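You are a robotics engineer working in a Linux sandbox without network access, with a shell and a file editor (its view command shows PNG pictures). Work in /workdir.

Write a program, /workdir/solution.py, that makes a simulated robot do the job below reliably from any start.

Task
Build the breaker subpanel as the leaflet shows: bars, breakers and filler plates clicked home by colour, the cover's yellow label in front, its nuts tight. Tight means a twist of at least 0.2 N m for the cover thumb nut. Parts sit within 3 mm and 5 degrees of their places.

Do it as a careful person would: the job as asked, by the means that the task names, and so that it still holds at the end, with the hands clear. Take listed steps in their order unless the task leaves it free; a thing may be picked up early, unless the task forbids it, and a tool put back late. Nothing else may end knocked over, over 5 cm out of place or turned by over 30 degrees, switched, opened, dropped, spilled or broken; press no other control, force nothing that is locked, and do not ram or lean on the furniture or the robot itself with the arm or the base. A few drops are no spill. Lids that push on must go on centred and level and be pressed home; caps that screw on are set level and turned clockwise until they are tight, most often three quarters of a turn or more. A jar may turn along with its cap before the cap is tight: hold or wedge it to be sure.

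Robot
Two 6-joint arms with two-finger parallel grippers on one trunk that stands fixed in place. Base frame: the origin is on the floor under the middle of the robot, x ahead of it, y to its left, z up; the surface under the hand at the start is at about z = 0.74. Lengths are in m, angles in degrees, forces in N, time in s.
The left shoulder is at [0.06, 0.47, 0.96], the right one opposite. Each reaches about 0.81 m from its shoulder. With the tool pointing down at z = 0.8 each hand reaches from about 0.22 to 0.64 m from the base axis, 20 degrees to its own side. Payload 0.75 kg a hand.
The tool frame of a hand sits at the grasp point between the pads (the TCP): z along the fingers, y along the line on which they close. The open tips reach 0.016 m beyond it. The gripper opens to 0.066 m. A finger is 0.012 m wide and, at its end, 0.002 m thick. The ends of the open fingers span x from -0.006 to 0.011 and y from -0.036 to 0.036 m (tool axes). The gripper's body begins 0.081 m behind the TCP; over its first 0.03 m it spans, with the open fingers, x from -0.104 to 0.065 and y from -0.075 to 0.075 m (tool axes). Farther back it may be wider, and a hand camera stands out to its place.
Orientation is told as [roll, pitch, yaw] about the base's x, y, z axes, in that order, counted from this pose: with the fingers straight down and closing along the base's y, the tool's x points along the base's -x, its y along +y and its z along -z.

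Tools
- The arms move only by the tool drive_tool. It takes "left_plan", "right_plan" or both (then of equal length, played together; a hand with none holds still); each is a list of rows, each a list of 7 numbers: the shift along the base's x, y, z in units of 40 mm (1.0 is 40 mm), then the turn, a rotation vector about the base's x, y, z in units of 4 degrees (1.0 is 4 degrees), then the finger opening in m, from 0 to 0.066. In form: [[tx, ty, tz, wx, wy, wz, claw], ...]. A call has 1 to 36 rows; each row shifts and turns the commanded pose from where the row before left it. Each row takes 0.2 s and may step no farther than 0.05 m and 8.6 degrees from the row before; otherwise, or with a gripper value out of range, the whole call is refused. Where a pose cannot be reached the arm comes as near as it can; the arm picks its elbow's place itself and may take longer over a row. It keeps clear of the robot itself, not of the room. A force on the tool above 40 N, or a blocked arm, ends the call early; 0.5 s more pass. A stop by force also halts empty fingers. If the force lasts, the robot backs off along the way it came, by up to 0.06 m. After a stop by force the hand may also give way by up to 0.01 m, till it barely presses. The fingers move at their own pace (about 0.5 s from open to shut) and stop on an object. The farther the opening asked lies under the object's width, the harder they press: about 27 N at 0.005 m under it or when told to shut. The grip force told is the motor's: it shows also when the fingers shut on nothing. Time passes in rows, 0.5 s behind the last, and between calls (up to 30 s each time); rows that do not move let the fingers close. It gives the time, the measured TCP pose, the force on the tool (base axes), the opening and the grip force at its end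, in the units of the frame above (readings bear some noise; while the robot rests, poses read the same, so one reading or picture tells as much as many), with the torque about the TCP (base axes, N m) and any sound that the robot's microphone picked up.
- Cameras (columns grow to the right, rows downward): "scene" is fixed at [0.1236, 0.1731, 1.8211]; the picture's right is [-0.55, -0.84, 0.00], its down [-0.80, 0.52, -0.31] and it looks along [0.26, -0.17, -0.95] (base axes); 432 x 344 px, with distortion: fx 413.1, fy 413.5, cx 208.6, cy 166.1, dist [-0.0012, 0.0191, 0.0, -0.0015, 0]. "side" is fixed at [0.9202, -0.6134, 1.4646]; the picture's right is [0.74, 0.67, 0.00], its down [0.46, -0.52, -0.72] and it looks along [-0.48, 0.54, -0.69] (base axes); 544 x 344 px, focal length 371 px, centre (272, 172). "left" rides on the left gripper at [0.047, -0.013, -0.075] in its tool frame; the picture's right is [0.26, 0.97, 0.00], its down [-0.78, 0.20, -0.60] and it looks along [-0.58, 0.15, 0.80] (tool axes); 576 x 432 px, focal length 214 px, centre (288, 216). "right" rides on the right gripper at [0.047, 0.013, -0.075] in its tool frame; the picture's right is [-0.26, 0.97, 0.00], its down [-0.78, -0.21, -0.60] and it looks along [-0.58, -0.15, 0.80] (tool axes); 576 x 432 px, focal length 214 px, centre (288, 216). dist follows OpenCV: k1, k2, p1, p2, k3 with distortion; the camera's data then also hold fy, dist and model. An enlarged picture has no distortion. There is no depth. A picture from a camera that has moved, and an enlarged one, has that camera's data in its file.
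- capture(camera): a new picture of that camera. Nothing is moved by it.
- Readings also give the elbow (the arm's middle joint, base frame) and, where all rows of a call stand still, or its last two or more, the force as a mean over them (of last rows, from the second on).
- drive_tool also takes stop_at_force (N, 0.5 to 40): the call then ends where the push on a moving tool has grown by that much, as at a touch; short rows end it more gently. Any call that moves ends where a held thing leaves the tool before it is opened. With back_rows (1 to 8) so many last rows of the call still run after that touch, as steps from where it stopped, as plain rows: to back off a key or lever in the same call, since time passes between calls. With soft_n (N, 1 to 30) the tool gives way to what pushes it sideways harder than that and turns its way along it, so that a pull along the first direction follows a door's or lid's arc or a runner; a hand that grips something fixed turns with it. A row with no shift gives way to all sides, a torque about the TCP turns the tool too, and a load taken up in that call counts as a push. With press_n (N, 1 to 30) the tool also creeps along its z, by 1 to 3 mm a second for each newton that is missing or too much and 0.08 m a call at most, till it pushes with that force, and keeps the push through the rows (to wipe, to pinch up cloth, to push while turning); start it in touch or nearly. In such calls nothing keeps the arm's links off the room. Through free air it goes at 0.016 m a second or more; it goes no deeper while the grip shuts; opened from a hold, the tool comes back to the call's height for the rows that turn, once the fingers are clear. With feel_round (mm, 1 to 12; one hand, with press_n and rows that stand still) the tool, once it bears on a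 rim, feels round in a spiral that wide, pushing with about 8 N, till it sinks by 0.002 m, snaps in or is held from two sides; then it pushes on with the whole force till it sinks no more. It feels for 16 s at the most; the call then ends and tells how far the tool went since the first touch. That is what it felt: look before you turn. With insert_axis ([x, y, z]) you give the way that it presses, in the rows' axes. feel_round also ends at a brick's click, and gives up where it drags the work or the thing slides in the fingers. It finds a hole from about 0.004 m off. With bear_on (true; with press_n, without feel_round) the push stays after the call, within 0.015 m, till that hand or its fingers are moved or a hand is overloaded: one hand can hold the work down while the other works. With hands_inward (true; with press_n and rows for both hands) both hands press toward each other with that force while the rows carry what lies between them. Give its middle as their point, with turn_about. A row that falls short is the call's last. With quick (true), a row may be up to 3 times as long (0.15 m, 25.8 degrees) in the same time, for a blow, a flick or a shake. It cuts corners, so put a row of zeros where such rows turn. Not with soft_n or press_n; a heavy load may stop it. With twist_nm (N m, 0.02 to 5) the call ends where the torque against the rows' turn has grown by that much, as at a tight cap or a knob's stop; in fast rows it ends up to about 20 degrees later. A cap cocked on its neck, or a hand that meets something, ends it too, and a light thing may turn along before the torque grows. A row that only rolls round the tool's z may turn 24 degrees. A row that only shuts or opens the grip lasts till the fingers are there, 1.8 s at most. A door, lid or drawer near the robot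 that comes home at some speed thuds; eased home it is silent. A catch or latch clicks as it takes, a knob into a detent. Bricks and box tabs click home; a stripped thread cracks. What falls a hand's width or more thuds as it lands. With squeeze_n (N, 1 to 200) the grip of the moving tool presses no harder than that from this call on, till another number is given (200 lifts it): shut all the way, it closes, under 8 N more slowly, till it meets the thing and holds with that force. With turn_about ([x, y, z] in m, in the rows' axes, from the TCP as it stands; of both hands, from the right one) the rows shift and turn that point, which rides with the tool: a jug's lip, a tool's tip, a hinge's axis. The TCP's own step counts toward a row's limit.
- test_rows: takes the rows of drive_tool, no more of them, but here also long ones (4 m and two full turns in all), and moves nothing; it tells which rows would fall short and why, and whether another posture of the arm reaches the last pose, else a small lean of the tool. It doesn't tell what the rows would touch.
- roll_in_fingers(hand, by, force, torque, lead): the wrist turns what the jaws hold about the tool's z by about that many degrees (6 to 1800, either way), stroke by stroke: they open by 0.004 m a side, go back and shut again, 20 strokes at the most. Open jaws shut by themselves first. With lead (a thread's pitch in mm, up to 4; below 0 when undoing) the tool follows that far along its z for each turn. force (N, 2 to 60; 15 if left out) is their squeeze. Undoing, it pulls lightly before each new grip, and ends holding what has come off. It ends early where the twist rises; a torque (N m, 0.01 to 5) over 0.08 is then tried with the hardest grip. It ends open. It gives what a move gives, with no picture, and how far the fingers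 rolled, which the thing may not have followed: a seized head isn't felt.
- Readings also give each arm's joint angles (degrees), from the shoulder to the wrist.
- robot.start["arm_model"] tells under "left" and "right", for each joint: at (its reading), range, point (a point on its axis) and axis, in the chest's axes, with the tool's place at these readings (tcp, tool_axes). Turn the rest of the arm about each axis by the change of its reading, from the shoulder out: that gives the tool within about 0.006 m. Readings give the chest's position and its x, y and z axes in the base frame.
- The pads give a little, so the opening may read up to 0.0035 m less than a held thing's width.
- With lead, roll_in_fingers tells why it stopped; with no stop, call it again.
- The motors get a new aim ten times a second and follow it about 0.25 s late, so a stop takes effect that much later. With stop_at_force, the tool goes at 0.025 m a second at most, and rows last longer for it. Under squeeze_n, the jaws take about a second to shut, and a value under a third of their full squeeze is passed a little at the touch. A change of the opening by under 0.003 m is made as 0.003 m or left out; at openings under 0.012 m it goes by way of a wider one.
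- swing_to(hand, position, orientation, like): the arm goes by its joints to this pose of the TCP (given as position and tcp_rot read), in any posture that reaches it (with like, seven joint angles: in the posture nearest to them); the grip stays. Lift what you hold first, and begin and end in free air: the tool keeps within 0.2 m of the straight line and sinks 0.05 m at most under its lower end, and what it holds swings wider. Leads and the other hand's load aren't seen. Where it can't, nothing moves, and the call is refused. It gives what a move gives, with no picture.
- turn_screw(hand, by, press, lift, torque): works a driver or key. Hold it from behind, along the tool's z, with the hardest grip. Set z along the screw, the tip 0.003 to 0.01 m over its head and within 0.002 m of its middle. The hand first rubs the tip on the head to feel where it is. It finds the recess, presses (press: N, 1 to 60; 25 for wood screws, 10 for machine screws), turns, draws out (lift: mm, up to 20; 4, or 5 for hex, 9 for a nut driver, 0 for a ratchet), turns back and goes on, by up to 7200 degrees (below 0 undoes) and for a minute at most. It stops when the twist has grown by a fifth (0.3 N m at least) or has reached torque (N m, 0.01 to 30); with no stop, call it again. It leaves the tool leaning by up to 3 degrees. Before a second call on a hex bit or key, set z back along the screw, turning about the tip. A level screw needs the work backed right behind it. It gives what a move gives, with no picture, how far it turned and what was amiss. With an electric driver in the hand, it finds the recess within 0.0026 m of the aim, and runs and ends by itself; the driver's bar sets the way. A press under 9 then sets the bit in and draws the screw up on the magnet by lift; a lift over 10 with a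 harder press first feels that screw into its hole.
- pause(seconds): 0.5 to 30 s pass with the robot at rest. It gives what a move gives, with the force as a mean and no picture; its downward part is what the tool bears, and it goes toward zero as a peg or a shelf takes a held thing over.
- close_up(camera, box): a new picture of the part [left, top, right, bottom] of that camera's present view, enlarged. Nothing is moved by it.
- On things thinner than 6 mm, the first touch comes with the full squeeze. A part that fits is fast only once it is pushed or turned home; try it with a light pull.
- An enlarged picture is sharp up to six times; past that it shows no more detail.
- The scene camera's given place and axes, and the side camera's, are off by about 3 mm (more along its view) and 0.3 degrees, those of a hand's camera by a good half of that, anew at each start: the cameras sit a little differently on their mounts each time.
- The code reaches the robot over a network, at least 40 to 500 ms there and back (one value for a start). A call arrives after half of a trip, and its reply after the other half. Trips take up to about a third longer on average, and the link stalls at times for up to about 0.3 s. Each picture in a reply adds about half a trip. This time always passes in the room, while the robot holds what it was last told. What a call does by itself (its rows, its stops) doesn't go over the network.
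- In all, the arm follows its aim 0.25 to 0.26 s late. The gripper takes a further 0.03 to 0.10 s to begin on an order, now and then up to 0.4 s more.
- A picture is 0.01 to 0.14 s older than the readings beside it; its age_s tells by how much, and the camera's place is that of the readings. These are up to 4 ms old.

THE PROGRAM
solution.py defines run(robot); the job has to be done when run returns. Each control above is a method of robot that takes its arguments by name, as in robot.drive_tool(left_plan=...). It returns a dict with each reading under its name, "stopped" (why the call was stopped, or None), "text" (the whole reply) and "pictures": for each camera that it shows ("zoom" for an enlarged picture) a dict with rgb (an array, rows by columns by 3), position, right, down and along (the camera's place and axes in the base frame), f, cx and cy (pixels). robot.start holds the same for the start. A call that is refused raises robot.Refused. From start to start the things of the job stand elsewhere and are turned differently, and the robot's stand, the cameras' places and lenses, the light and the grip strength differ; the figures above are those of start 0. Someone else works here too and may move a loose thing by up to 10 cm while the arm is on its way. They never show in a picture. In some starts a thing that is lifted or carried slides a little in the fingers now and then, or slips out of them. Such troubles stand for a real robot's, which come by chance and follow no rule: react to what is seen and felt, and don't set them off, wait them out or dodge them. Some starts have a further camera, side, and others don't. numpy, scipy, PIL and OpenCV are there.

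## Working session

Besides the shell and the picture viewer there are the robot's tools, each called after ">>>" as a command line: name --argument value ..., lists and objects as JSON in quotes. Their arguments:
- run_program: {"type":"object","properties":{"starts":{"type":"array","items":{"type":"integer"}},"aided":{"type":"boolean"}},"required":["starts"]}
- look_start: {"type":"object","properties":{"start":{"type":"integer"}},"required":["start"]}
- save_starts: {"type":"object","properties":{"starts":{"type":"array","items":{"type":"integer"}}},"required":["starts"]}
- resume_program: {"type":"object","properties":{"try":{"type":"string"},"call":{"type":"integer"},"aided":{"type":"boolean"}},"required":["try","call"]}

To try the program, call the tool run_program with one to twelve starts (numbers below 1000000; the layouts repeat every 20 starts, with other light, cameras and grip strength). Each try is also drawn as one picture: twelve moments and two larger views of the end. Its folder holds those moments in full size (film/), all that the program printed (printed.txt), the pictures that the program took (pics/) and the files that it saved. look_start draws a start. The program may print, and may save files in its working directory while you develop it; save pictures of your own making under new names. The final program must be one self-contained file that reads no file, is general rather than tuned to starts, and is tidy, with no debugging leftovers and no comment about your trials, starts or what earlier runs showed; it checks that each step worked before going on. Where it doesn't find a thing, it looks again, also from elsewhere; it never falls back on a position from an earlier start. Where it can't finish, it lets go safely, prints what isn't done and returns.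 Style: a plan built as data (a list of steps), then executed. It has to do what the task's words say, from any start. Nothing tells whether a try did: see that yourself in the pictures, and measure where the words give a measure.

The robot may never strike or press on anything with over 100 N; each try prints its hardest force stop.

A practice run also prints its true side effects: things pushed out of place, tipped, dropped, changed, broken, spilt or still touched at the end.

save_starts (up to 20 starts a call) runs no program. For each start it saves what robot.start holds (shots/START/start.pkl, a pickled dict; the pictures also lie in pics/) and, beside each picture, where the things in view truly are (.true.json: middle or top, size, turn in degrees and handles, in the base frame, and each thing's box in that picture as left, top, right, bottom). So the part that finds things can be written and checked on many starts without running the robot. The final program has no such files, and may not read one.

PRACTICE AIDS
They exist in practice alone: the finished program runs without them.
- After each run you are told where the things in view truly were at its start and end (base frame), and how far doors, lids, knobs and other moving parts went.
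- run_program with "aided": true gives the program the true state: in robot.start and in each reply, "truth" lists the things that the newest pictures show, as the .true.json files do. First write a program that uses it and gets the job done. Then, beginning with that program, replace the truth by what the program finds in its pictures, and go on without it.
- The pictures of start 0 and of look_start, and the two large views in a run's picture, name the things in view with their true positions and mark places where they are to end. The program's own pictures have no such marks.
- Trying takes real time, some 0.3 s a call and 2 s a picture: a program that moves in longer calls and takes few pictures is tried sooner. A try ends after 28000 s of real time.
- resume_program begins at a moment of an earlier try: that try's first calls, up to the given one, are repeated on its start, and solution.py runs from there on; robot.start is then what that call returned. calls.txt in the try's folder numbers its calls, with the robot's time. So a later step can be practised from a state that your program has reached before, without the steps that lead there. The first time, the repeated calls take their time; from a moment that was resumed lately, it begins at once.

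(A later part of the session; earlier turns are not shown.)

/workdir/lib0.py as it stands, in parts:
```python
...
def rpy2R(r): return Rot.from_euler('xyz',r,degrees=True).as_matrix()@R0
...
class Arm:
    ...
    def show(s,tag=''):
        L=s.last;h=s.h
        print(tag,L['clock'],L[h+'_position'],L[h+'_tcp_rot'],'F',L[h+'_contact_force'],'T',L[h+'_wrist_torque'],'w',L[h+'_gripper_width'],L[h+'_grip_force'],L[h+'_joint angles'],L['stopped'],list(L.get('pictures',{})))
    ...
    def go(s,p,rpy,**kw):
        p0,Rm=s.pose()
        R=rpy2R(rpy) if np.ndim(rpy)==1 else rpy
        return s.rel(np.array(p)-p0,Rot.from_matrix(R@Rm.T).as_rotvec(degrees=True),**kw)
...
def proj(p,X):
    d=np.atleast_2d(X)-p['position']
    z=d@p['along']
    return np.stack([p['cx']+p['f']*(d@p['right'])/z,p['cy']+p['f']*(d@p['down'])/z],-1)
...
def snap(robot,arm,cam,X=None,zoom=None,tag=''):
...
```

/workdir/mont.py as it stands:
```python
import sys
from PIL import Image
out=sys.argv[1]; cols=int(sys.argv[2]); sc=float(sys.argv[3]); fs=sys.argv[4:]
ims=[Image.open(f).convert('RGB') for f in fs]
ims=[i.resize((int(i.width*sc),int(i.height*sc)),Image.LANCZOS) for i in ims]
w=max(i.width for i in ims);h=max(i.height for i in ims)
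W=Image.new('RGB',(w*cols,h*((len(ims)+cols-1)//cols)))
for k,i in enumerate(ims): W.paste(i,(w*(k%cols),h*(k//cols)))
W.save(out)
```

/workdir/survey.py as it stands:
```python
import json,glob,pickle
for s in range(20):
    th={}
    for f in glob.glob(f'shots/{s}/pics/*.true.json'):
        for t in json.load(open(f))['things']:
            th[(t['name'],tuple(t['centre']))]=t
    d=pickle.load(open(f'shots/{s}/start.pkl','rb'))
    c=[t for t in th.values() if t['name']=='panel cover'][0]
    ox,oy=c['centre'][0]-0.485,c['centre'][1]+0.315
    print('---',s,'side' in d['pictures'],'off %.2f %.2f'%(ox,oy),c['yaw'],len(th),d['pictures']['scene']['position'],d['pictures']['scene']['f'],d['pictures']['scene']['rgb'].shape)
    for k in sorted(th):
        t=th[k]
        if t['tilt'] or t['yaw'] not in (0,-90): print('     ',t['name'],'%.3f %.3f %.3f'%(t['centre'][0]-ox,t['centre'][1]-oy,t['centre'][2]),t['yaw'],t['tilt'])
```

View /workdir/v/m.png

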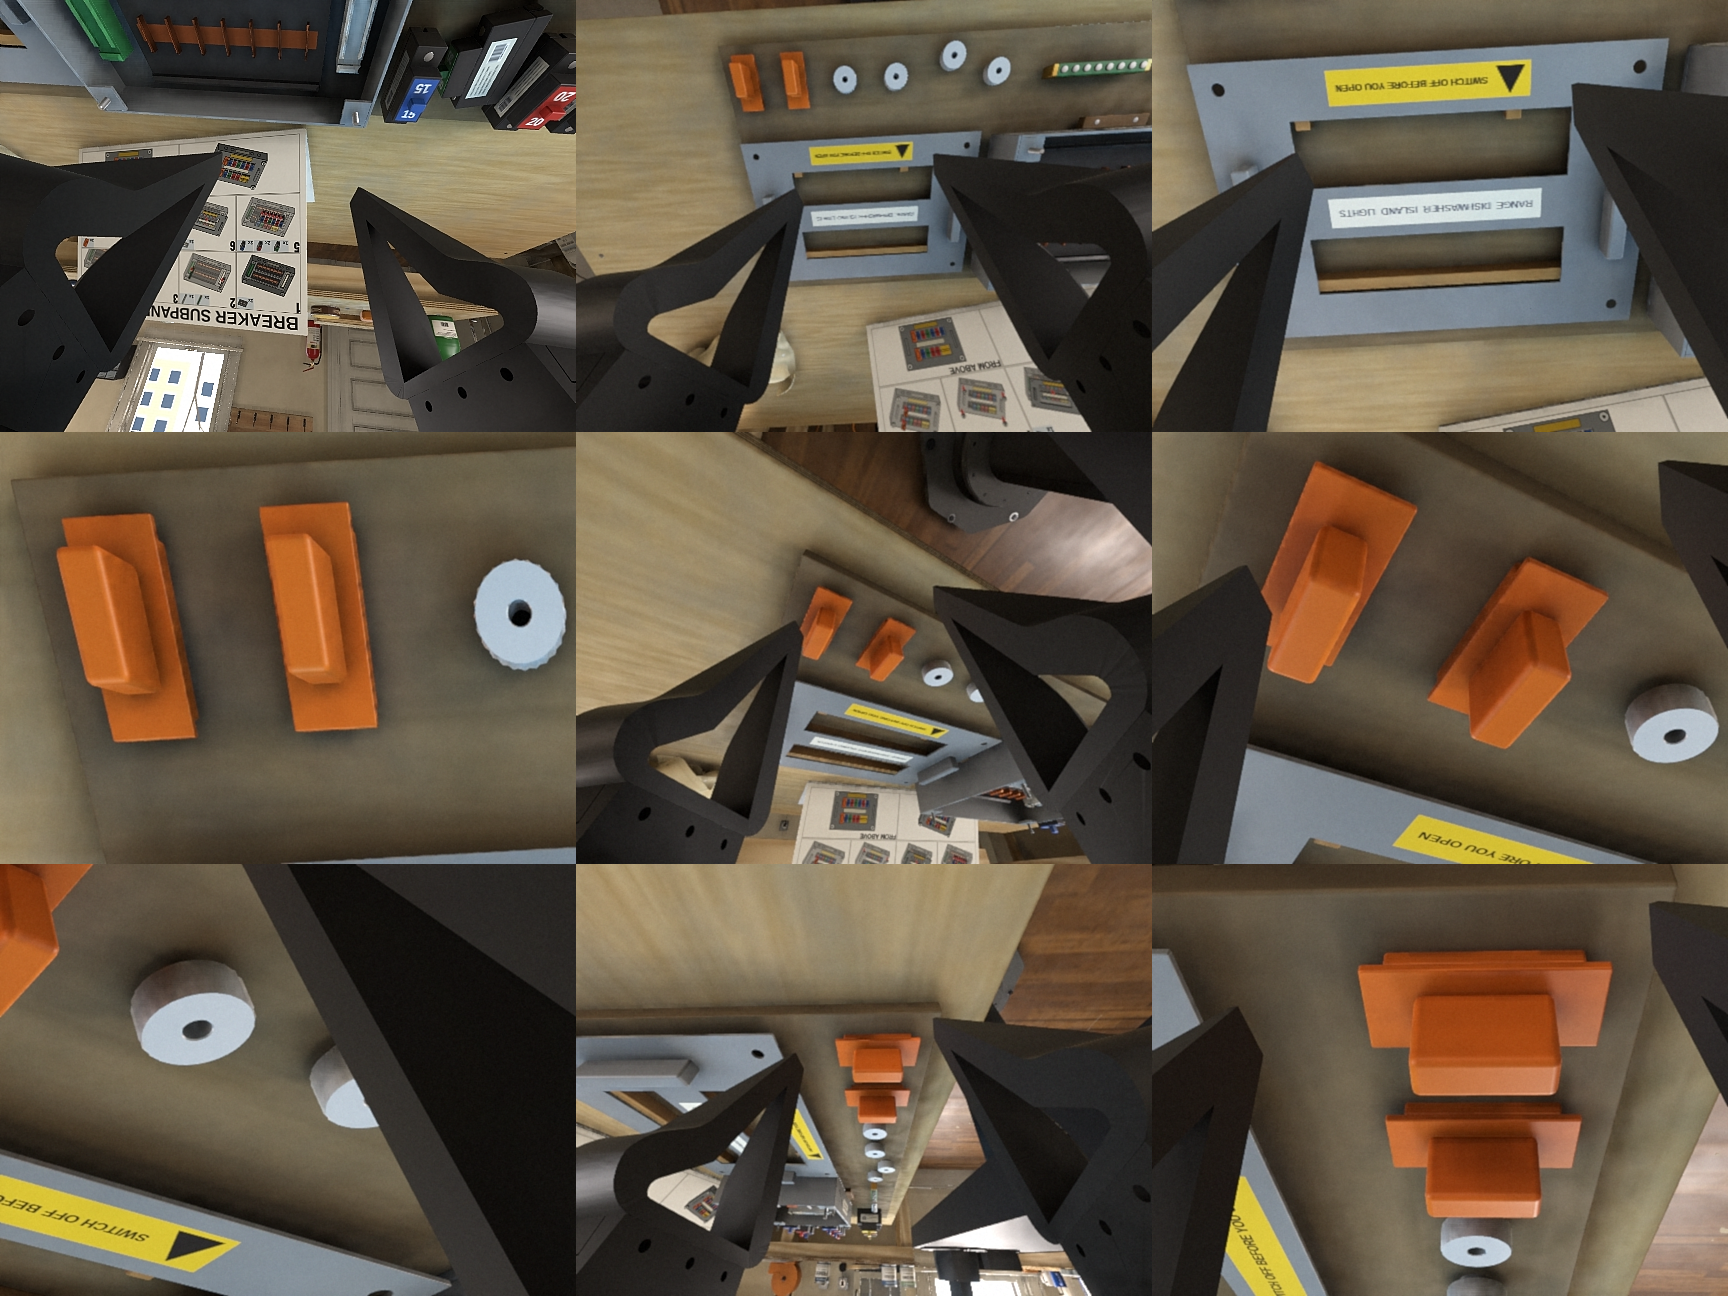

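View /workdir/v/m2.png

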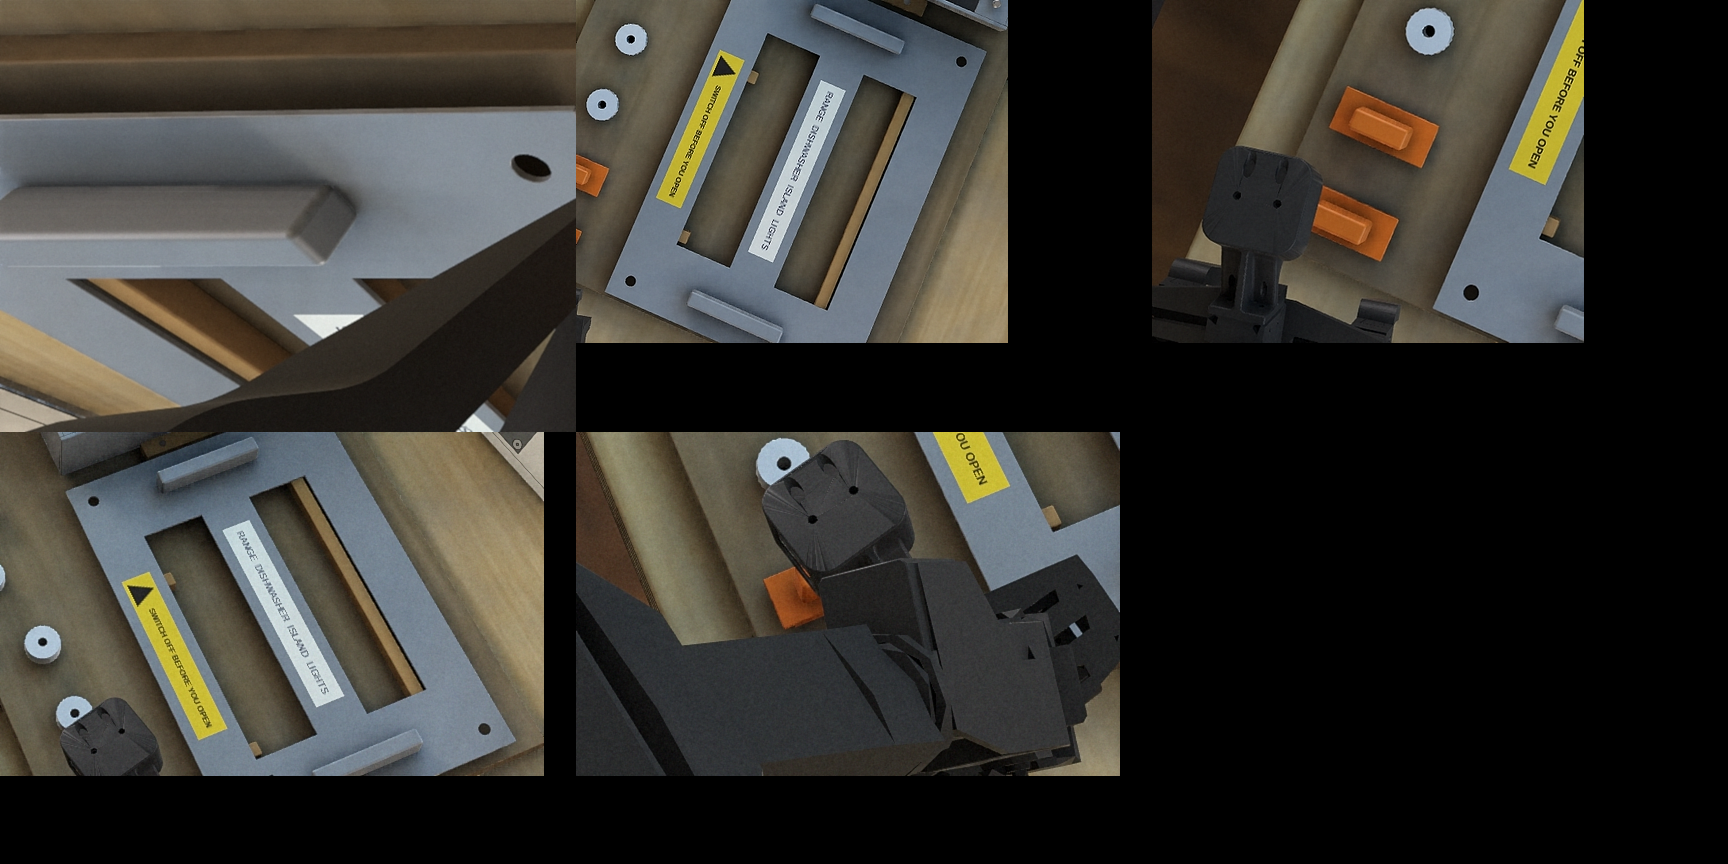

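```bash
cd /workdir
cat > solution.py <<'E'
import sys;sys.path.insert(0,'/workdir')
from lib0 import *
def run(robot):
    a=Arm(robot,'left');b=Arm(robot,'right')
    a.go([0.25,0.65,1.05],[0,0,0],tail=1)
    S=robot.start['pictures']['side']
    P=np.array([0.5,-0.3,1.0])
    v=P-S['position'];v/=np.linalg.norm(v)
    # gripper seen along its y and x axes
    z=np.array([1,0.9,0.]);z-=v*(z@v);z/=np.linalg.norm(z)
    for y in (v,np.cross(z,v)):
        R=np.stack([np.cross(y,z),y,z],1)
        if R[2,0]>0: R=R@np.diag([-1,-1,1])
        b.go(P,R,tail=1);b.go(P,R,tail=1);b.show()
        snap(robot,b,'side')
        snap(robot,b,'side',P-z*0.06,2.5,'grip')
        snap(robot,b,'side',P-z*0.03,5,'grip')
    b.go([0.25,-0.5,1.05],[0,0,0],tail=1)
    C=np.array([0.485,0.1,0.78])
    for cam in('scene','side'):
        snap(robot,b,cam)
        snap(robot,b,cam,C,3.5,'box')
        for d in ([0.05,0.08,0],[0.05,-0.08,0],[-0.05,0.08,0],[-0.05,-0.08,0]):
            snap(robot,b,cam,C+d,6,'box')
        snap(robot,b,cam,[0.336,0.39,0.79],6,'brk')
        snap(robot,b,cam,[0.54,0.35,0.79],6,'brk')
        snap(robot,b,cam,[0.32,0.13,0.76],5,'bar')
    a.go([0.33,0.1,1.0],[0,0,0],tail=1)
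    snap(robot,a,'left')
    pickle.dump(a.last,open('last.pkl','wb'))
    a.go([0.5,0.05,0.95],[0,-35,-15],tail=1);a.show()
    snap(robot,a,'left')
    for box in ([200,100,380,235],[200,200,380,335]):
        robot.close_up(camera='left',box=box)
E
```

```text
(no output)
```

>>> run_program --starts '[8]'

```text
start 8: the program ran to its end; ended at 34 s after 36 calls; force stops 0; side effects: none; picture: runs/007_start8/film.png
truly, at the start (base frame, m): panel cover middle [0.485, -0.215, 0.773], turned -90.0 degrees; twenty amp breaker middle [0.448, 0.35, 0.786], turned -90.0 degrees; twenty amp breaker middle [0.56, 0.41, 0.786], turned -90.0 degrees; thirty amp breaker middle [0.336, 0.47, 0.786], turned -90.0 degrees; fifteen amp breaker middle [0.56, 0.29, 0.786], turned -90.0 degrees; fifteen amp breaker middle [0.56, 0.47, 0.786], turned -90.0 degrees; twenty amp breaker middle [0.336, 0.41, 0.786], turned -90.0 degrees; fifteen amp breaker middle [0.448, 0.41, 0.786], turned -90.0 degrees; thirty amp breaker middle [0.548, 0.349, 0.764], turned 38.0 degrees; twenty amp breaker middle [0.448, 0.47, 0.786], turned -90.0 degrees; fifteen amp breaker middle [0.448, 0.29, 0.786], turned -90.0 degrees; main breaker middle [0.336, 0.332, 0.786], turned -90.0 degrees; neutral bar middle [0.32, 0.205, 0.76], turned 0.0 degrees; ground bar middle [0.32, 0.06, 0.76], turned 0.0 degrees; cover thumb nut middle [0.317, -0.055, 0.759], turned -90.0 degrees; cover thumb nut middle [0.3, -0.107, 0.759], turned 139.0 degrees
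truly, at the end (base frame, m): panel cover middle [0.485, -0.215, 0.773], turned -90.0 degrees; twenty amp breaker middle [0.448, 0.35, 0.786], turned -90.0 degrees; twenty amp breaker middle [0.56, 0.41, 0.786], turned -90.0 degrees; thirty amp breaker middle [0.336, 0.47, 0.786], turned -90.0 degrees; fifteen amp breaker middle [0.56, 0.29, 0.786], turned -90.0 degrees; fifteen amp breaker middle [0.56, 0.47, 0.786], turned -90.0 degrees; twenty amp breaker middle [0.336, 0.41, 0.786], turned -90.0 degrees; fifteen amp breaker middle [0.448, 0.41, 0.786], turned -90.0 degrees; thirty amp breaker middle [0.548, 0.349, 0.764], turned 38.0 degrees; twenty amp breaker middle [0.448, 0.47, 0.786], turned -90.0 degrees; fifteen amp breaker middle [0.448, 0.29, 0.786], turned -90.0 degrees; main breaker middle [0.336, 0.332, 0.786], turned -90.0 degrees; neutral bar middle [0.32, 0.205, 0.76], turned 0.0 degrees; ground bar middle [0.32, 0.06, 0.76], turned 0.0 degrees; cover thumb nut middle [0.317, -0.055, 0.759], turned -90.0 degrees; cover thumb nut middle [0.3, -0.107, 0.759], turned 139.0 degrees
 9.4 [0.4689, -0.261, 1.0141] [-106.7, -17.4, 119.2] F [-2.4, -0.2, 4.2] T [-0.04, 0.13, -0.09] w 0.0659 0.0 [29.2, 16.3, 0.0, 138.8, -174.9, 81.1, 105.9] None []
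 12.5 [0.4687, -0.2603, 1.0117] [-107.4, -20.0, 120.6] F [-2.2, -1.4, 3.3] T [-0.01, 0.09, -0.04] w 0.0659 0.0 [29.1, 17.0, 0.0, 138.8, -175.6, 82.2, 108.9] None []
 32.9 [0.4983, 0.0518, 0.946] [-0.1, -34.2, -14.9] F [-7.3, 7.7, 0.7] T [0.15, 0.23, 0.14] w 0.0659 0.1 [49.7, 34.0, 0.0, 68.3, -24.3, 51.1, 45.7] None []
```

```bash
cd /workdir; cd runs/007*; F=$(ls pics/*.png | grep -v 000_); python3 ../../mont.py ../../v/m.png 2 1.5 $(echo "$F" | sed -n '2,3p;5,6p');  python3 ../../mont.py ../../v/m2.png 3 1 $(echo "$F" | tail -3)
```

```text
(no output)
```

View /workdir/v/m.png

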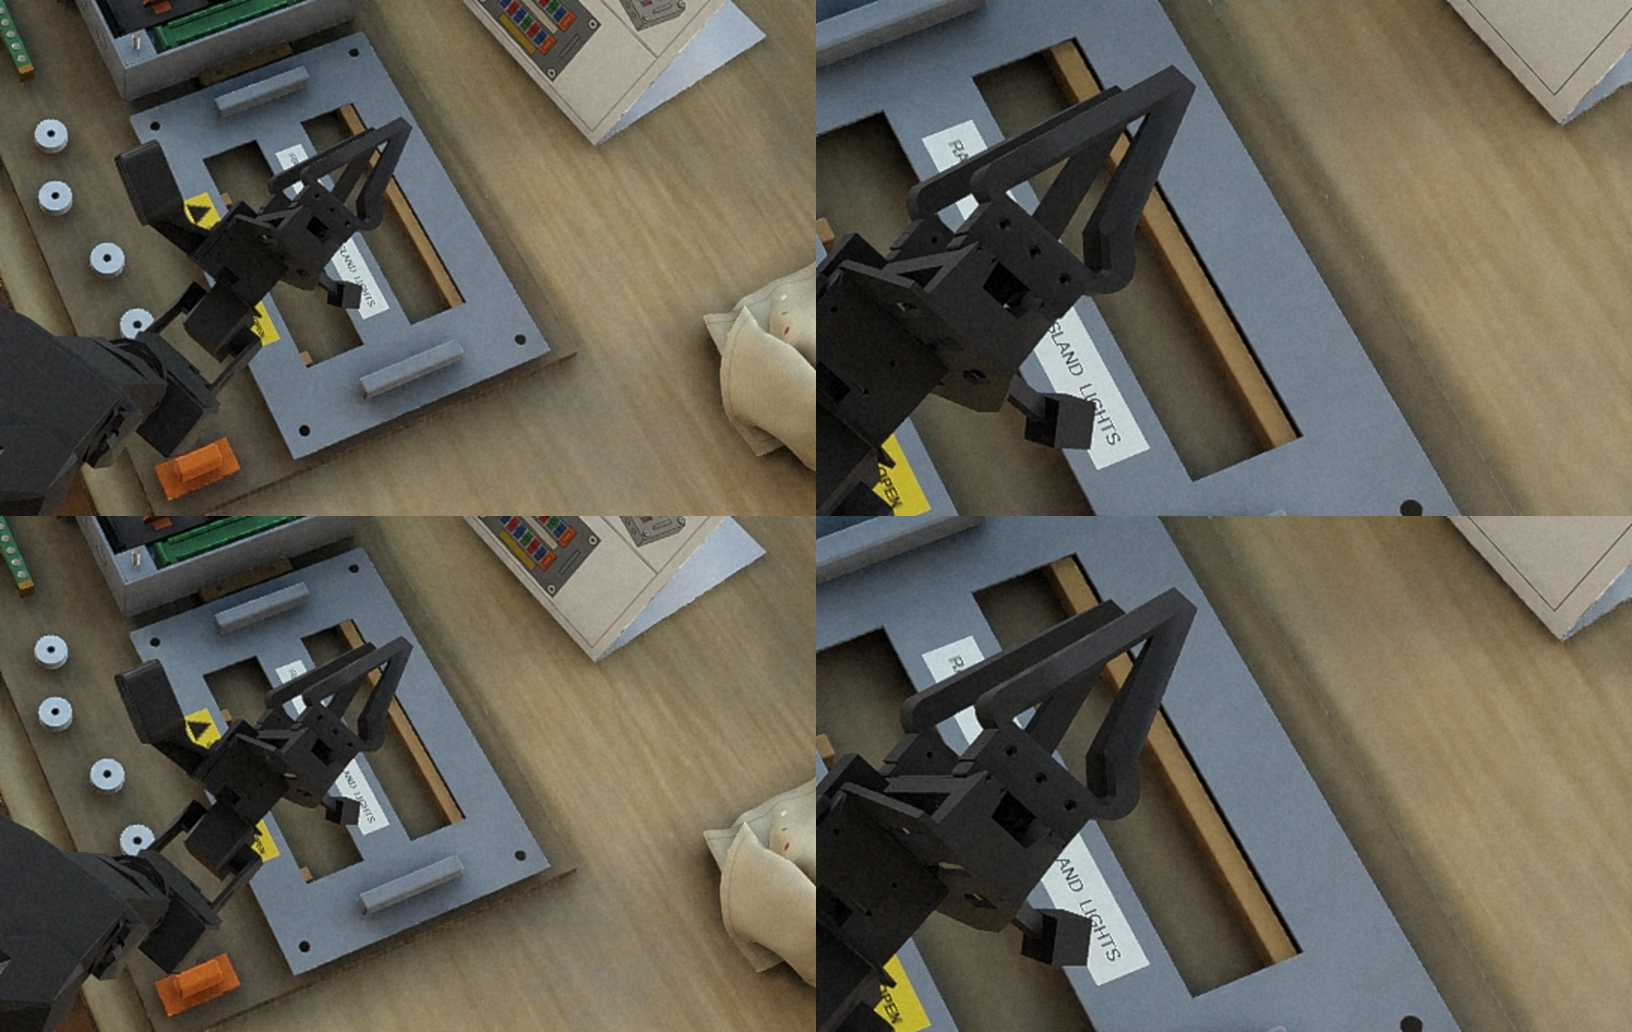

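View /workdir/v/m2.png

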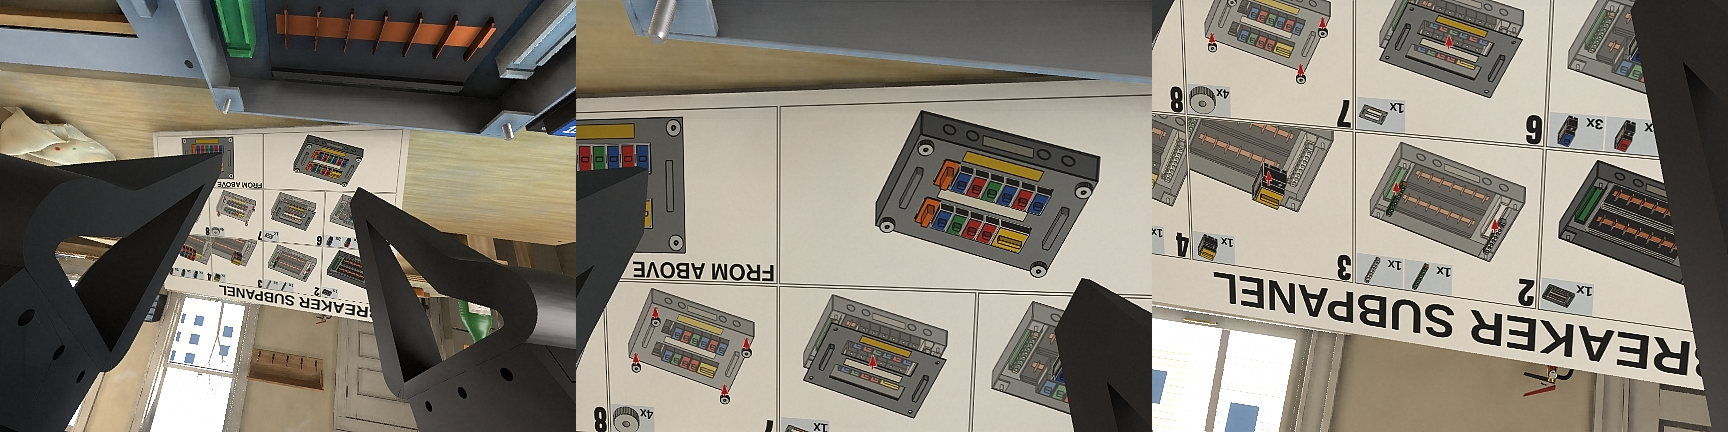

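```bash
cd /workdir; cat > dv.py <<'E'
import numpy as np, pickle, cv2, json, glob
from PIL import Image
from lib0 import *
def load(run): return pickle.load(open(glob.glob(f'/workdir/runs/{run:03d}_*/log.pkl')[0],'rb'))
def save(name,im): Image.fromarray(im).save(f'/workdir/v/{name}.png')
def rectify(p,O,ex,ey,xr,yr,res=0.0005,grid=0.01):
    xs=np.arange(xr[0],xr[1],res);ys=np.arange(yr[0],yr[1],res)
    X=O+xs[None,:,None]*np.array(ex)+ys[:,None,None]*np.array(ey)
    uv=proj(p,X.reshape(-1,3)).reshape(len(ys),len(xs),2).astype(np.float32)
    im=cv2.remap(p['rgb'],uv[...,0]-.5,uv[...,1]-.5,cv2.INTER_CUBIC)
    im=(255*(im/255.)**0.6).astype(np.uint8)
    if grid:
        o=im.copy()
        for g in np.arange(np.ceil(xr[0]/grid),xr[1]/grid):
            u=int(round((g*grid-xr[0])/res));cv2.line(o,(u,0),(u,im.shape[0]),(255,0,0) if g==0 else (0,255,255),1);cv2.putText(im,str(int(round(g*grid*1000))),(u+1,10),0,0.33,(255,255,0))
        for g in np.arange(np.ceil(yr[0]/grid),yr[1]/grid):
            u=int(round((g*grid-yr[0])/res));cv2.line(o,(0,u),(im.shape[1],u),(255,0,0) if g==0 else (0,255,255),1);cv2.putText(im,str(int(round(g*grid*1000))),(1,u-1),0,0.33,(255,255,0))
        im=cv2.addWeighted(im,0.75,o,0.25,0)
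    return im
E
python3 -c "
from dv import *
L=load(7)
t,p,r=L[1]
R=rpy2R(r['right_tcp_rot']);P=np.array(r['right_position'])
print(R, (P-p['position'])@R)
a=rectify(p,P-R[:,1]*0.033*np.sign((P-p['position'])@R[:,1]),R[:,2],R[:,0],(-0.24,0.03),(-0.12,0.1),0.0003)
save('m',a)
ims=[np.array(Image.open('runs/003_start1/pics/005_zoom.png').crop((220,110,420,280)).resize((600,510),Image.LANCZOS))]
ims.append(np.array(Image.open(sorted(glob.glob('runs/007*/pics/*zoom.png'))[-2]).crop((280,90,540,290)).rotate(180).resize((663,510),Image.LANCZOS)))
save('m2',np.hstack(ims))
"

```

```text
[[ 0.46553536  0.11110668  0.87802741]
 [-0.83297745  0.39022093  0.39227056]
 [-0.29904079 -0.91399285  0.274211  ]] [0.11349585 1.07212223 0.21279943]
```

View /workdir/v/m.png

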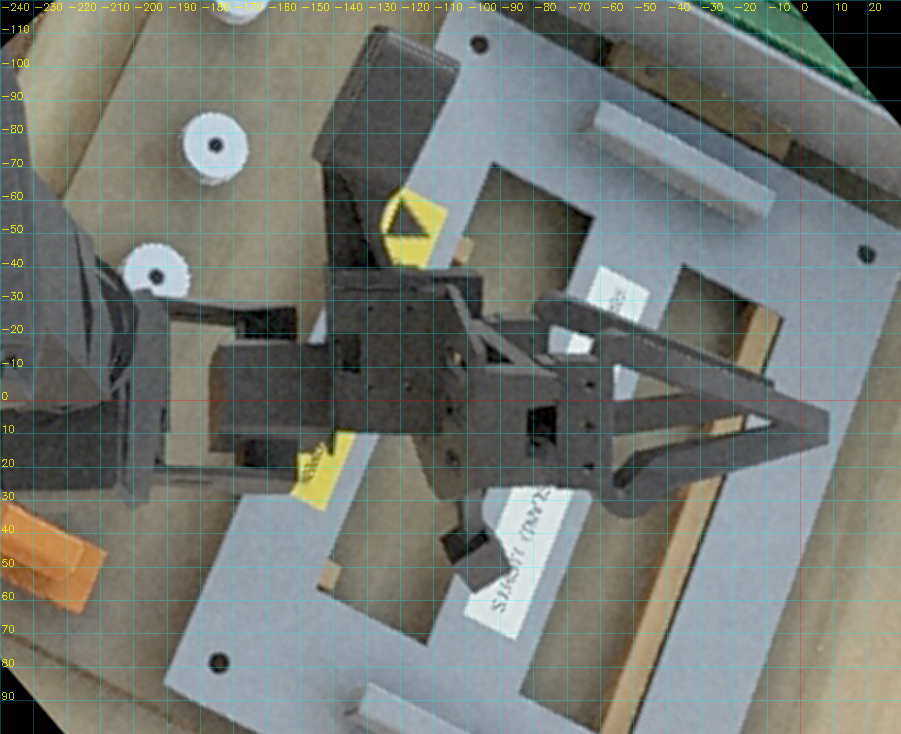

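View /workdir/v/m2.png

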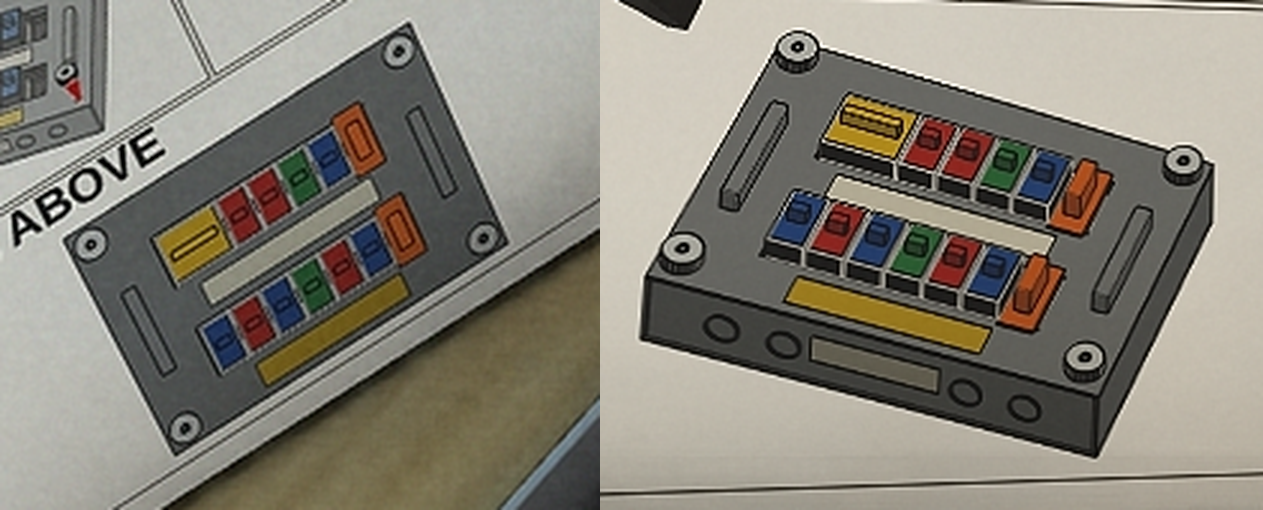

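```bash
cd /workdir
python3 -c "
from dv import *
L=load(7)
for i,(t,p,r) in enumerate(L): print(i,t,p['f'],p['position'],p['rgb'].shape)
O=np.array([0.485,0.1,0.80])
ims=[]
for k in (7,16):
    ims.append(rectify(L[k][1],O,[0,-1,0],[-1,0,0],(-0.2,0.2),(-0.15,0.15),0.0005))
save('m',np.hstack(ims))
"

```

```text
0  454.7 [ 0.1101 -0.6683  1.9696] (344, 544, 3)
1 grip 1134.8 [ 0.1101 -0.6683  1.9696] (344, 544, 3)
2 grip 2267.1 [ 0.1101 -0.6683  1.9696] (344, 544, 3)
3  454.7 [ 0.1101 -0.6683  1.9696] (344, 544, 3)
4 grip 1134.8 [ 0.1101 -0.6683  1.9696] (344, 544, 3)
5 grip 2267.1 [ 0.1101 -0.6683  1.9696] (344, 544, 3)
6  439.0 [ 0.4831 -0.1197  2.2147] (344, 432, 3)
7 box 1521.3 [ 0.4831 -0.1197  2.2147] (343, 432, 3)
8 box 2630.5 [ 0.4831 -0.1197  2.2147] (343, 432, 3)
9 box 2630.5 [ 0.4831 -0.1197  2.2147] (343, 432, 3)
10 box 2633.5 [ 0.4831 -0.1197  2.2147] (343, 432, 3)
11 box 2633.5 [ 0.4831 -0.1197  2.2147] (343, 432, 3)
12 brk 2633.5 [ 0.4831 -0.1197  2.2147] (343, 432, 3)
13 brk 2630.5 [ 0.4831 -0.1197  2.2147] (343, 432, 3)
14 bar 2205.2 [ 0.4831 -0.1197  2.2147] (343, 432, 3)
15  454.7 [ 0.1101 -0.6683  1.9696] (344, 544, 3)
16 box 1596.0 [ 0.1101 -0.6683  1.9696] (344, 544, 3)
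17 box 2697.1 [ 0.1101 -0.6683  1.9696] (344, 544, 3)
18 box 2744.4 [ 0.1101 -0.6683  1.9696] (344, 544, 3)
19 box 2718.5 [ 0.1101 -0.6683  1.9696] (344, 544, 3)
20 box 2697.1 [ 0.1101 -0.6683  1.9696] (344, 544, 3)
21 brk 2744.4 [ 0.1101 -0.6683  1.9696] (344, 544, 3)
22 brk 2718.5 [ 0.1101 -0.6683  1.9696] (344, 544, 3)
23 bar 2267.1 [ 0.1101 -0.6683  1.9696] (344, 544, 3)
24  214.2 [0.2835 0.0896 1.0752] (432, 576, 3)
25  214.2 [0.4171 0.0591 0.9828] (432, 576, 3)
```

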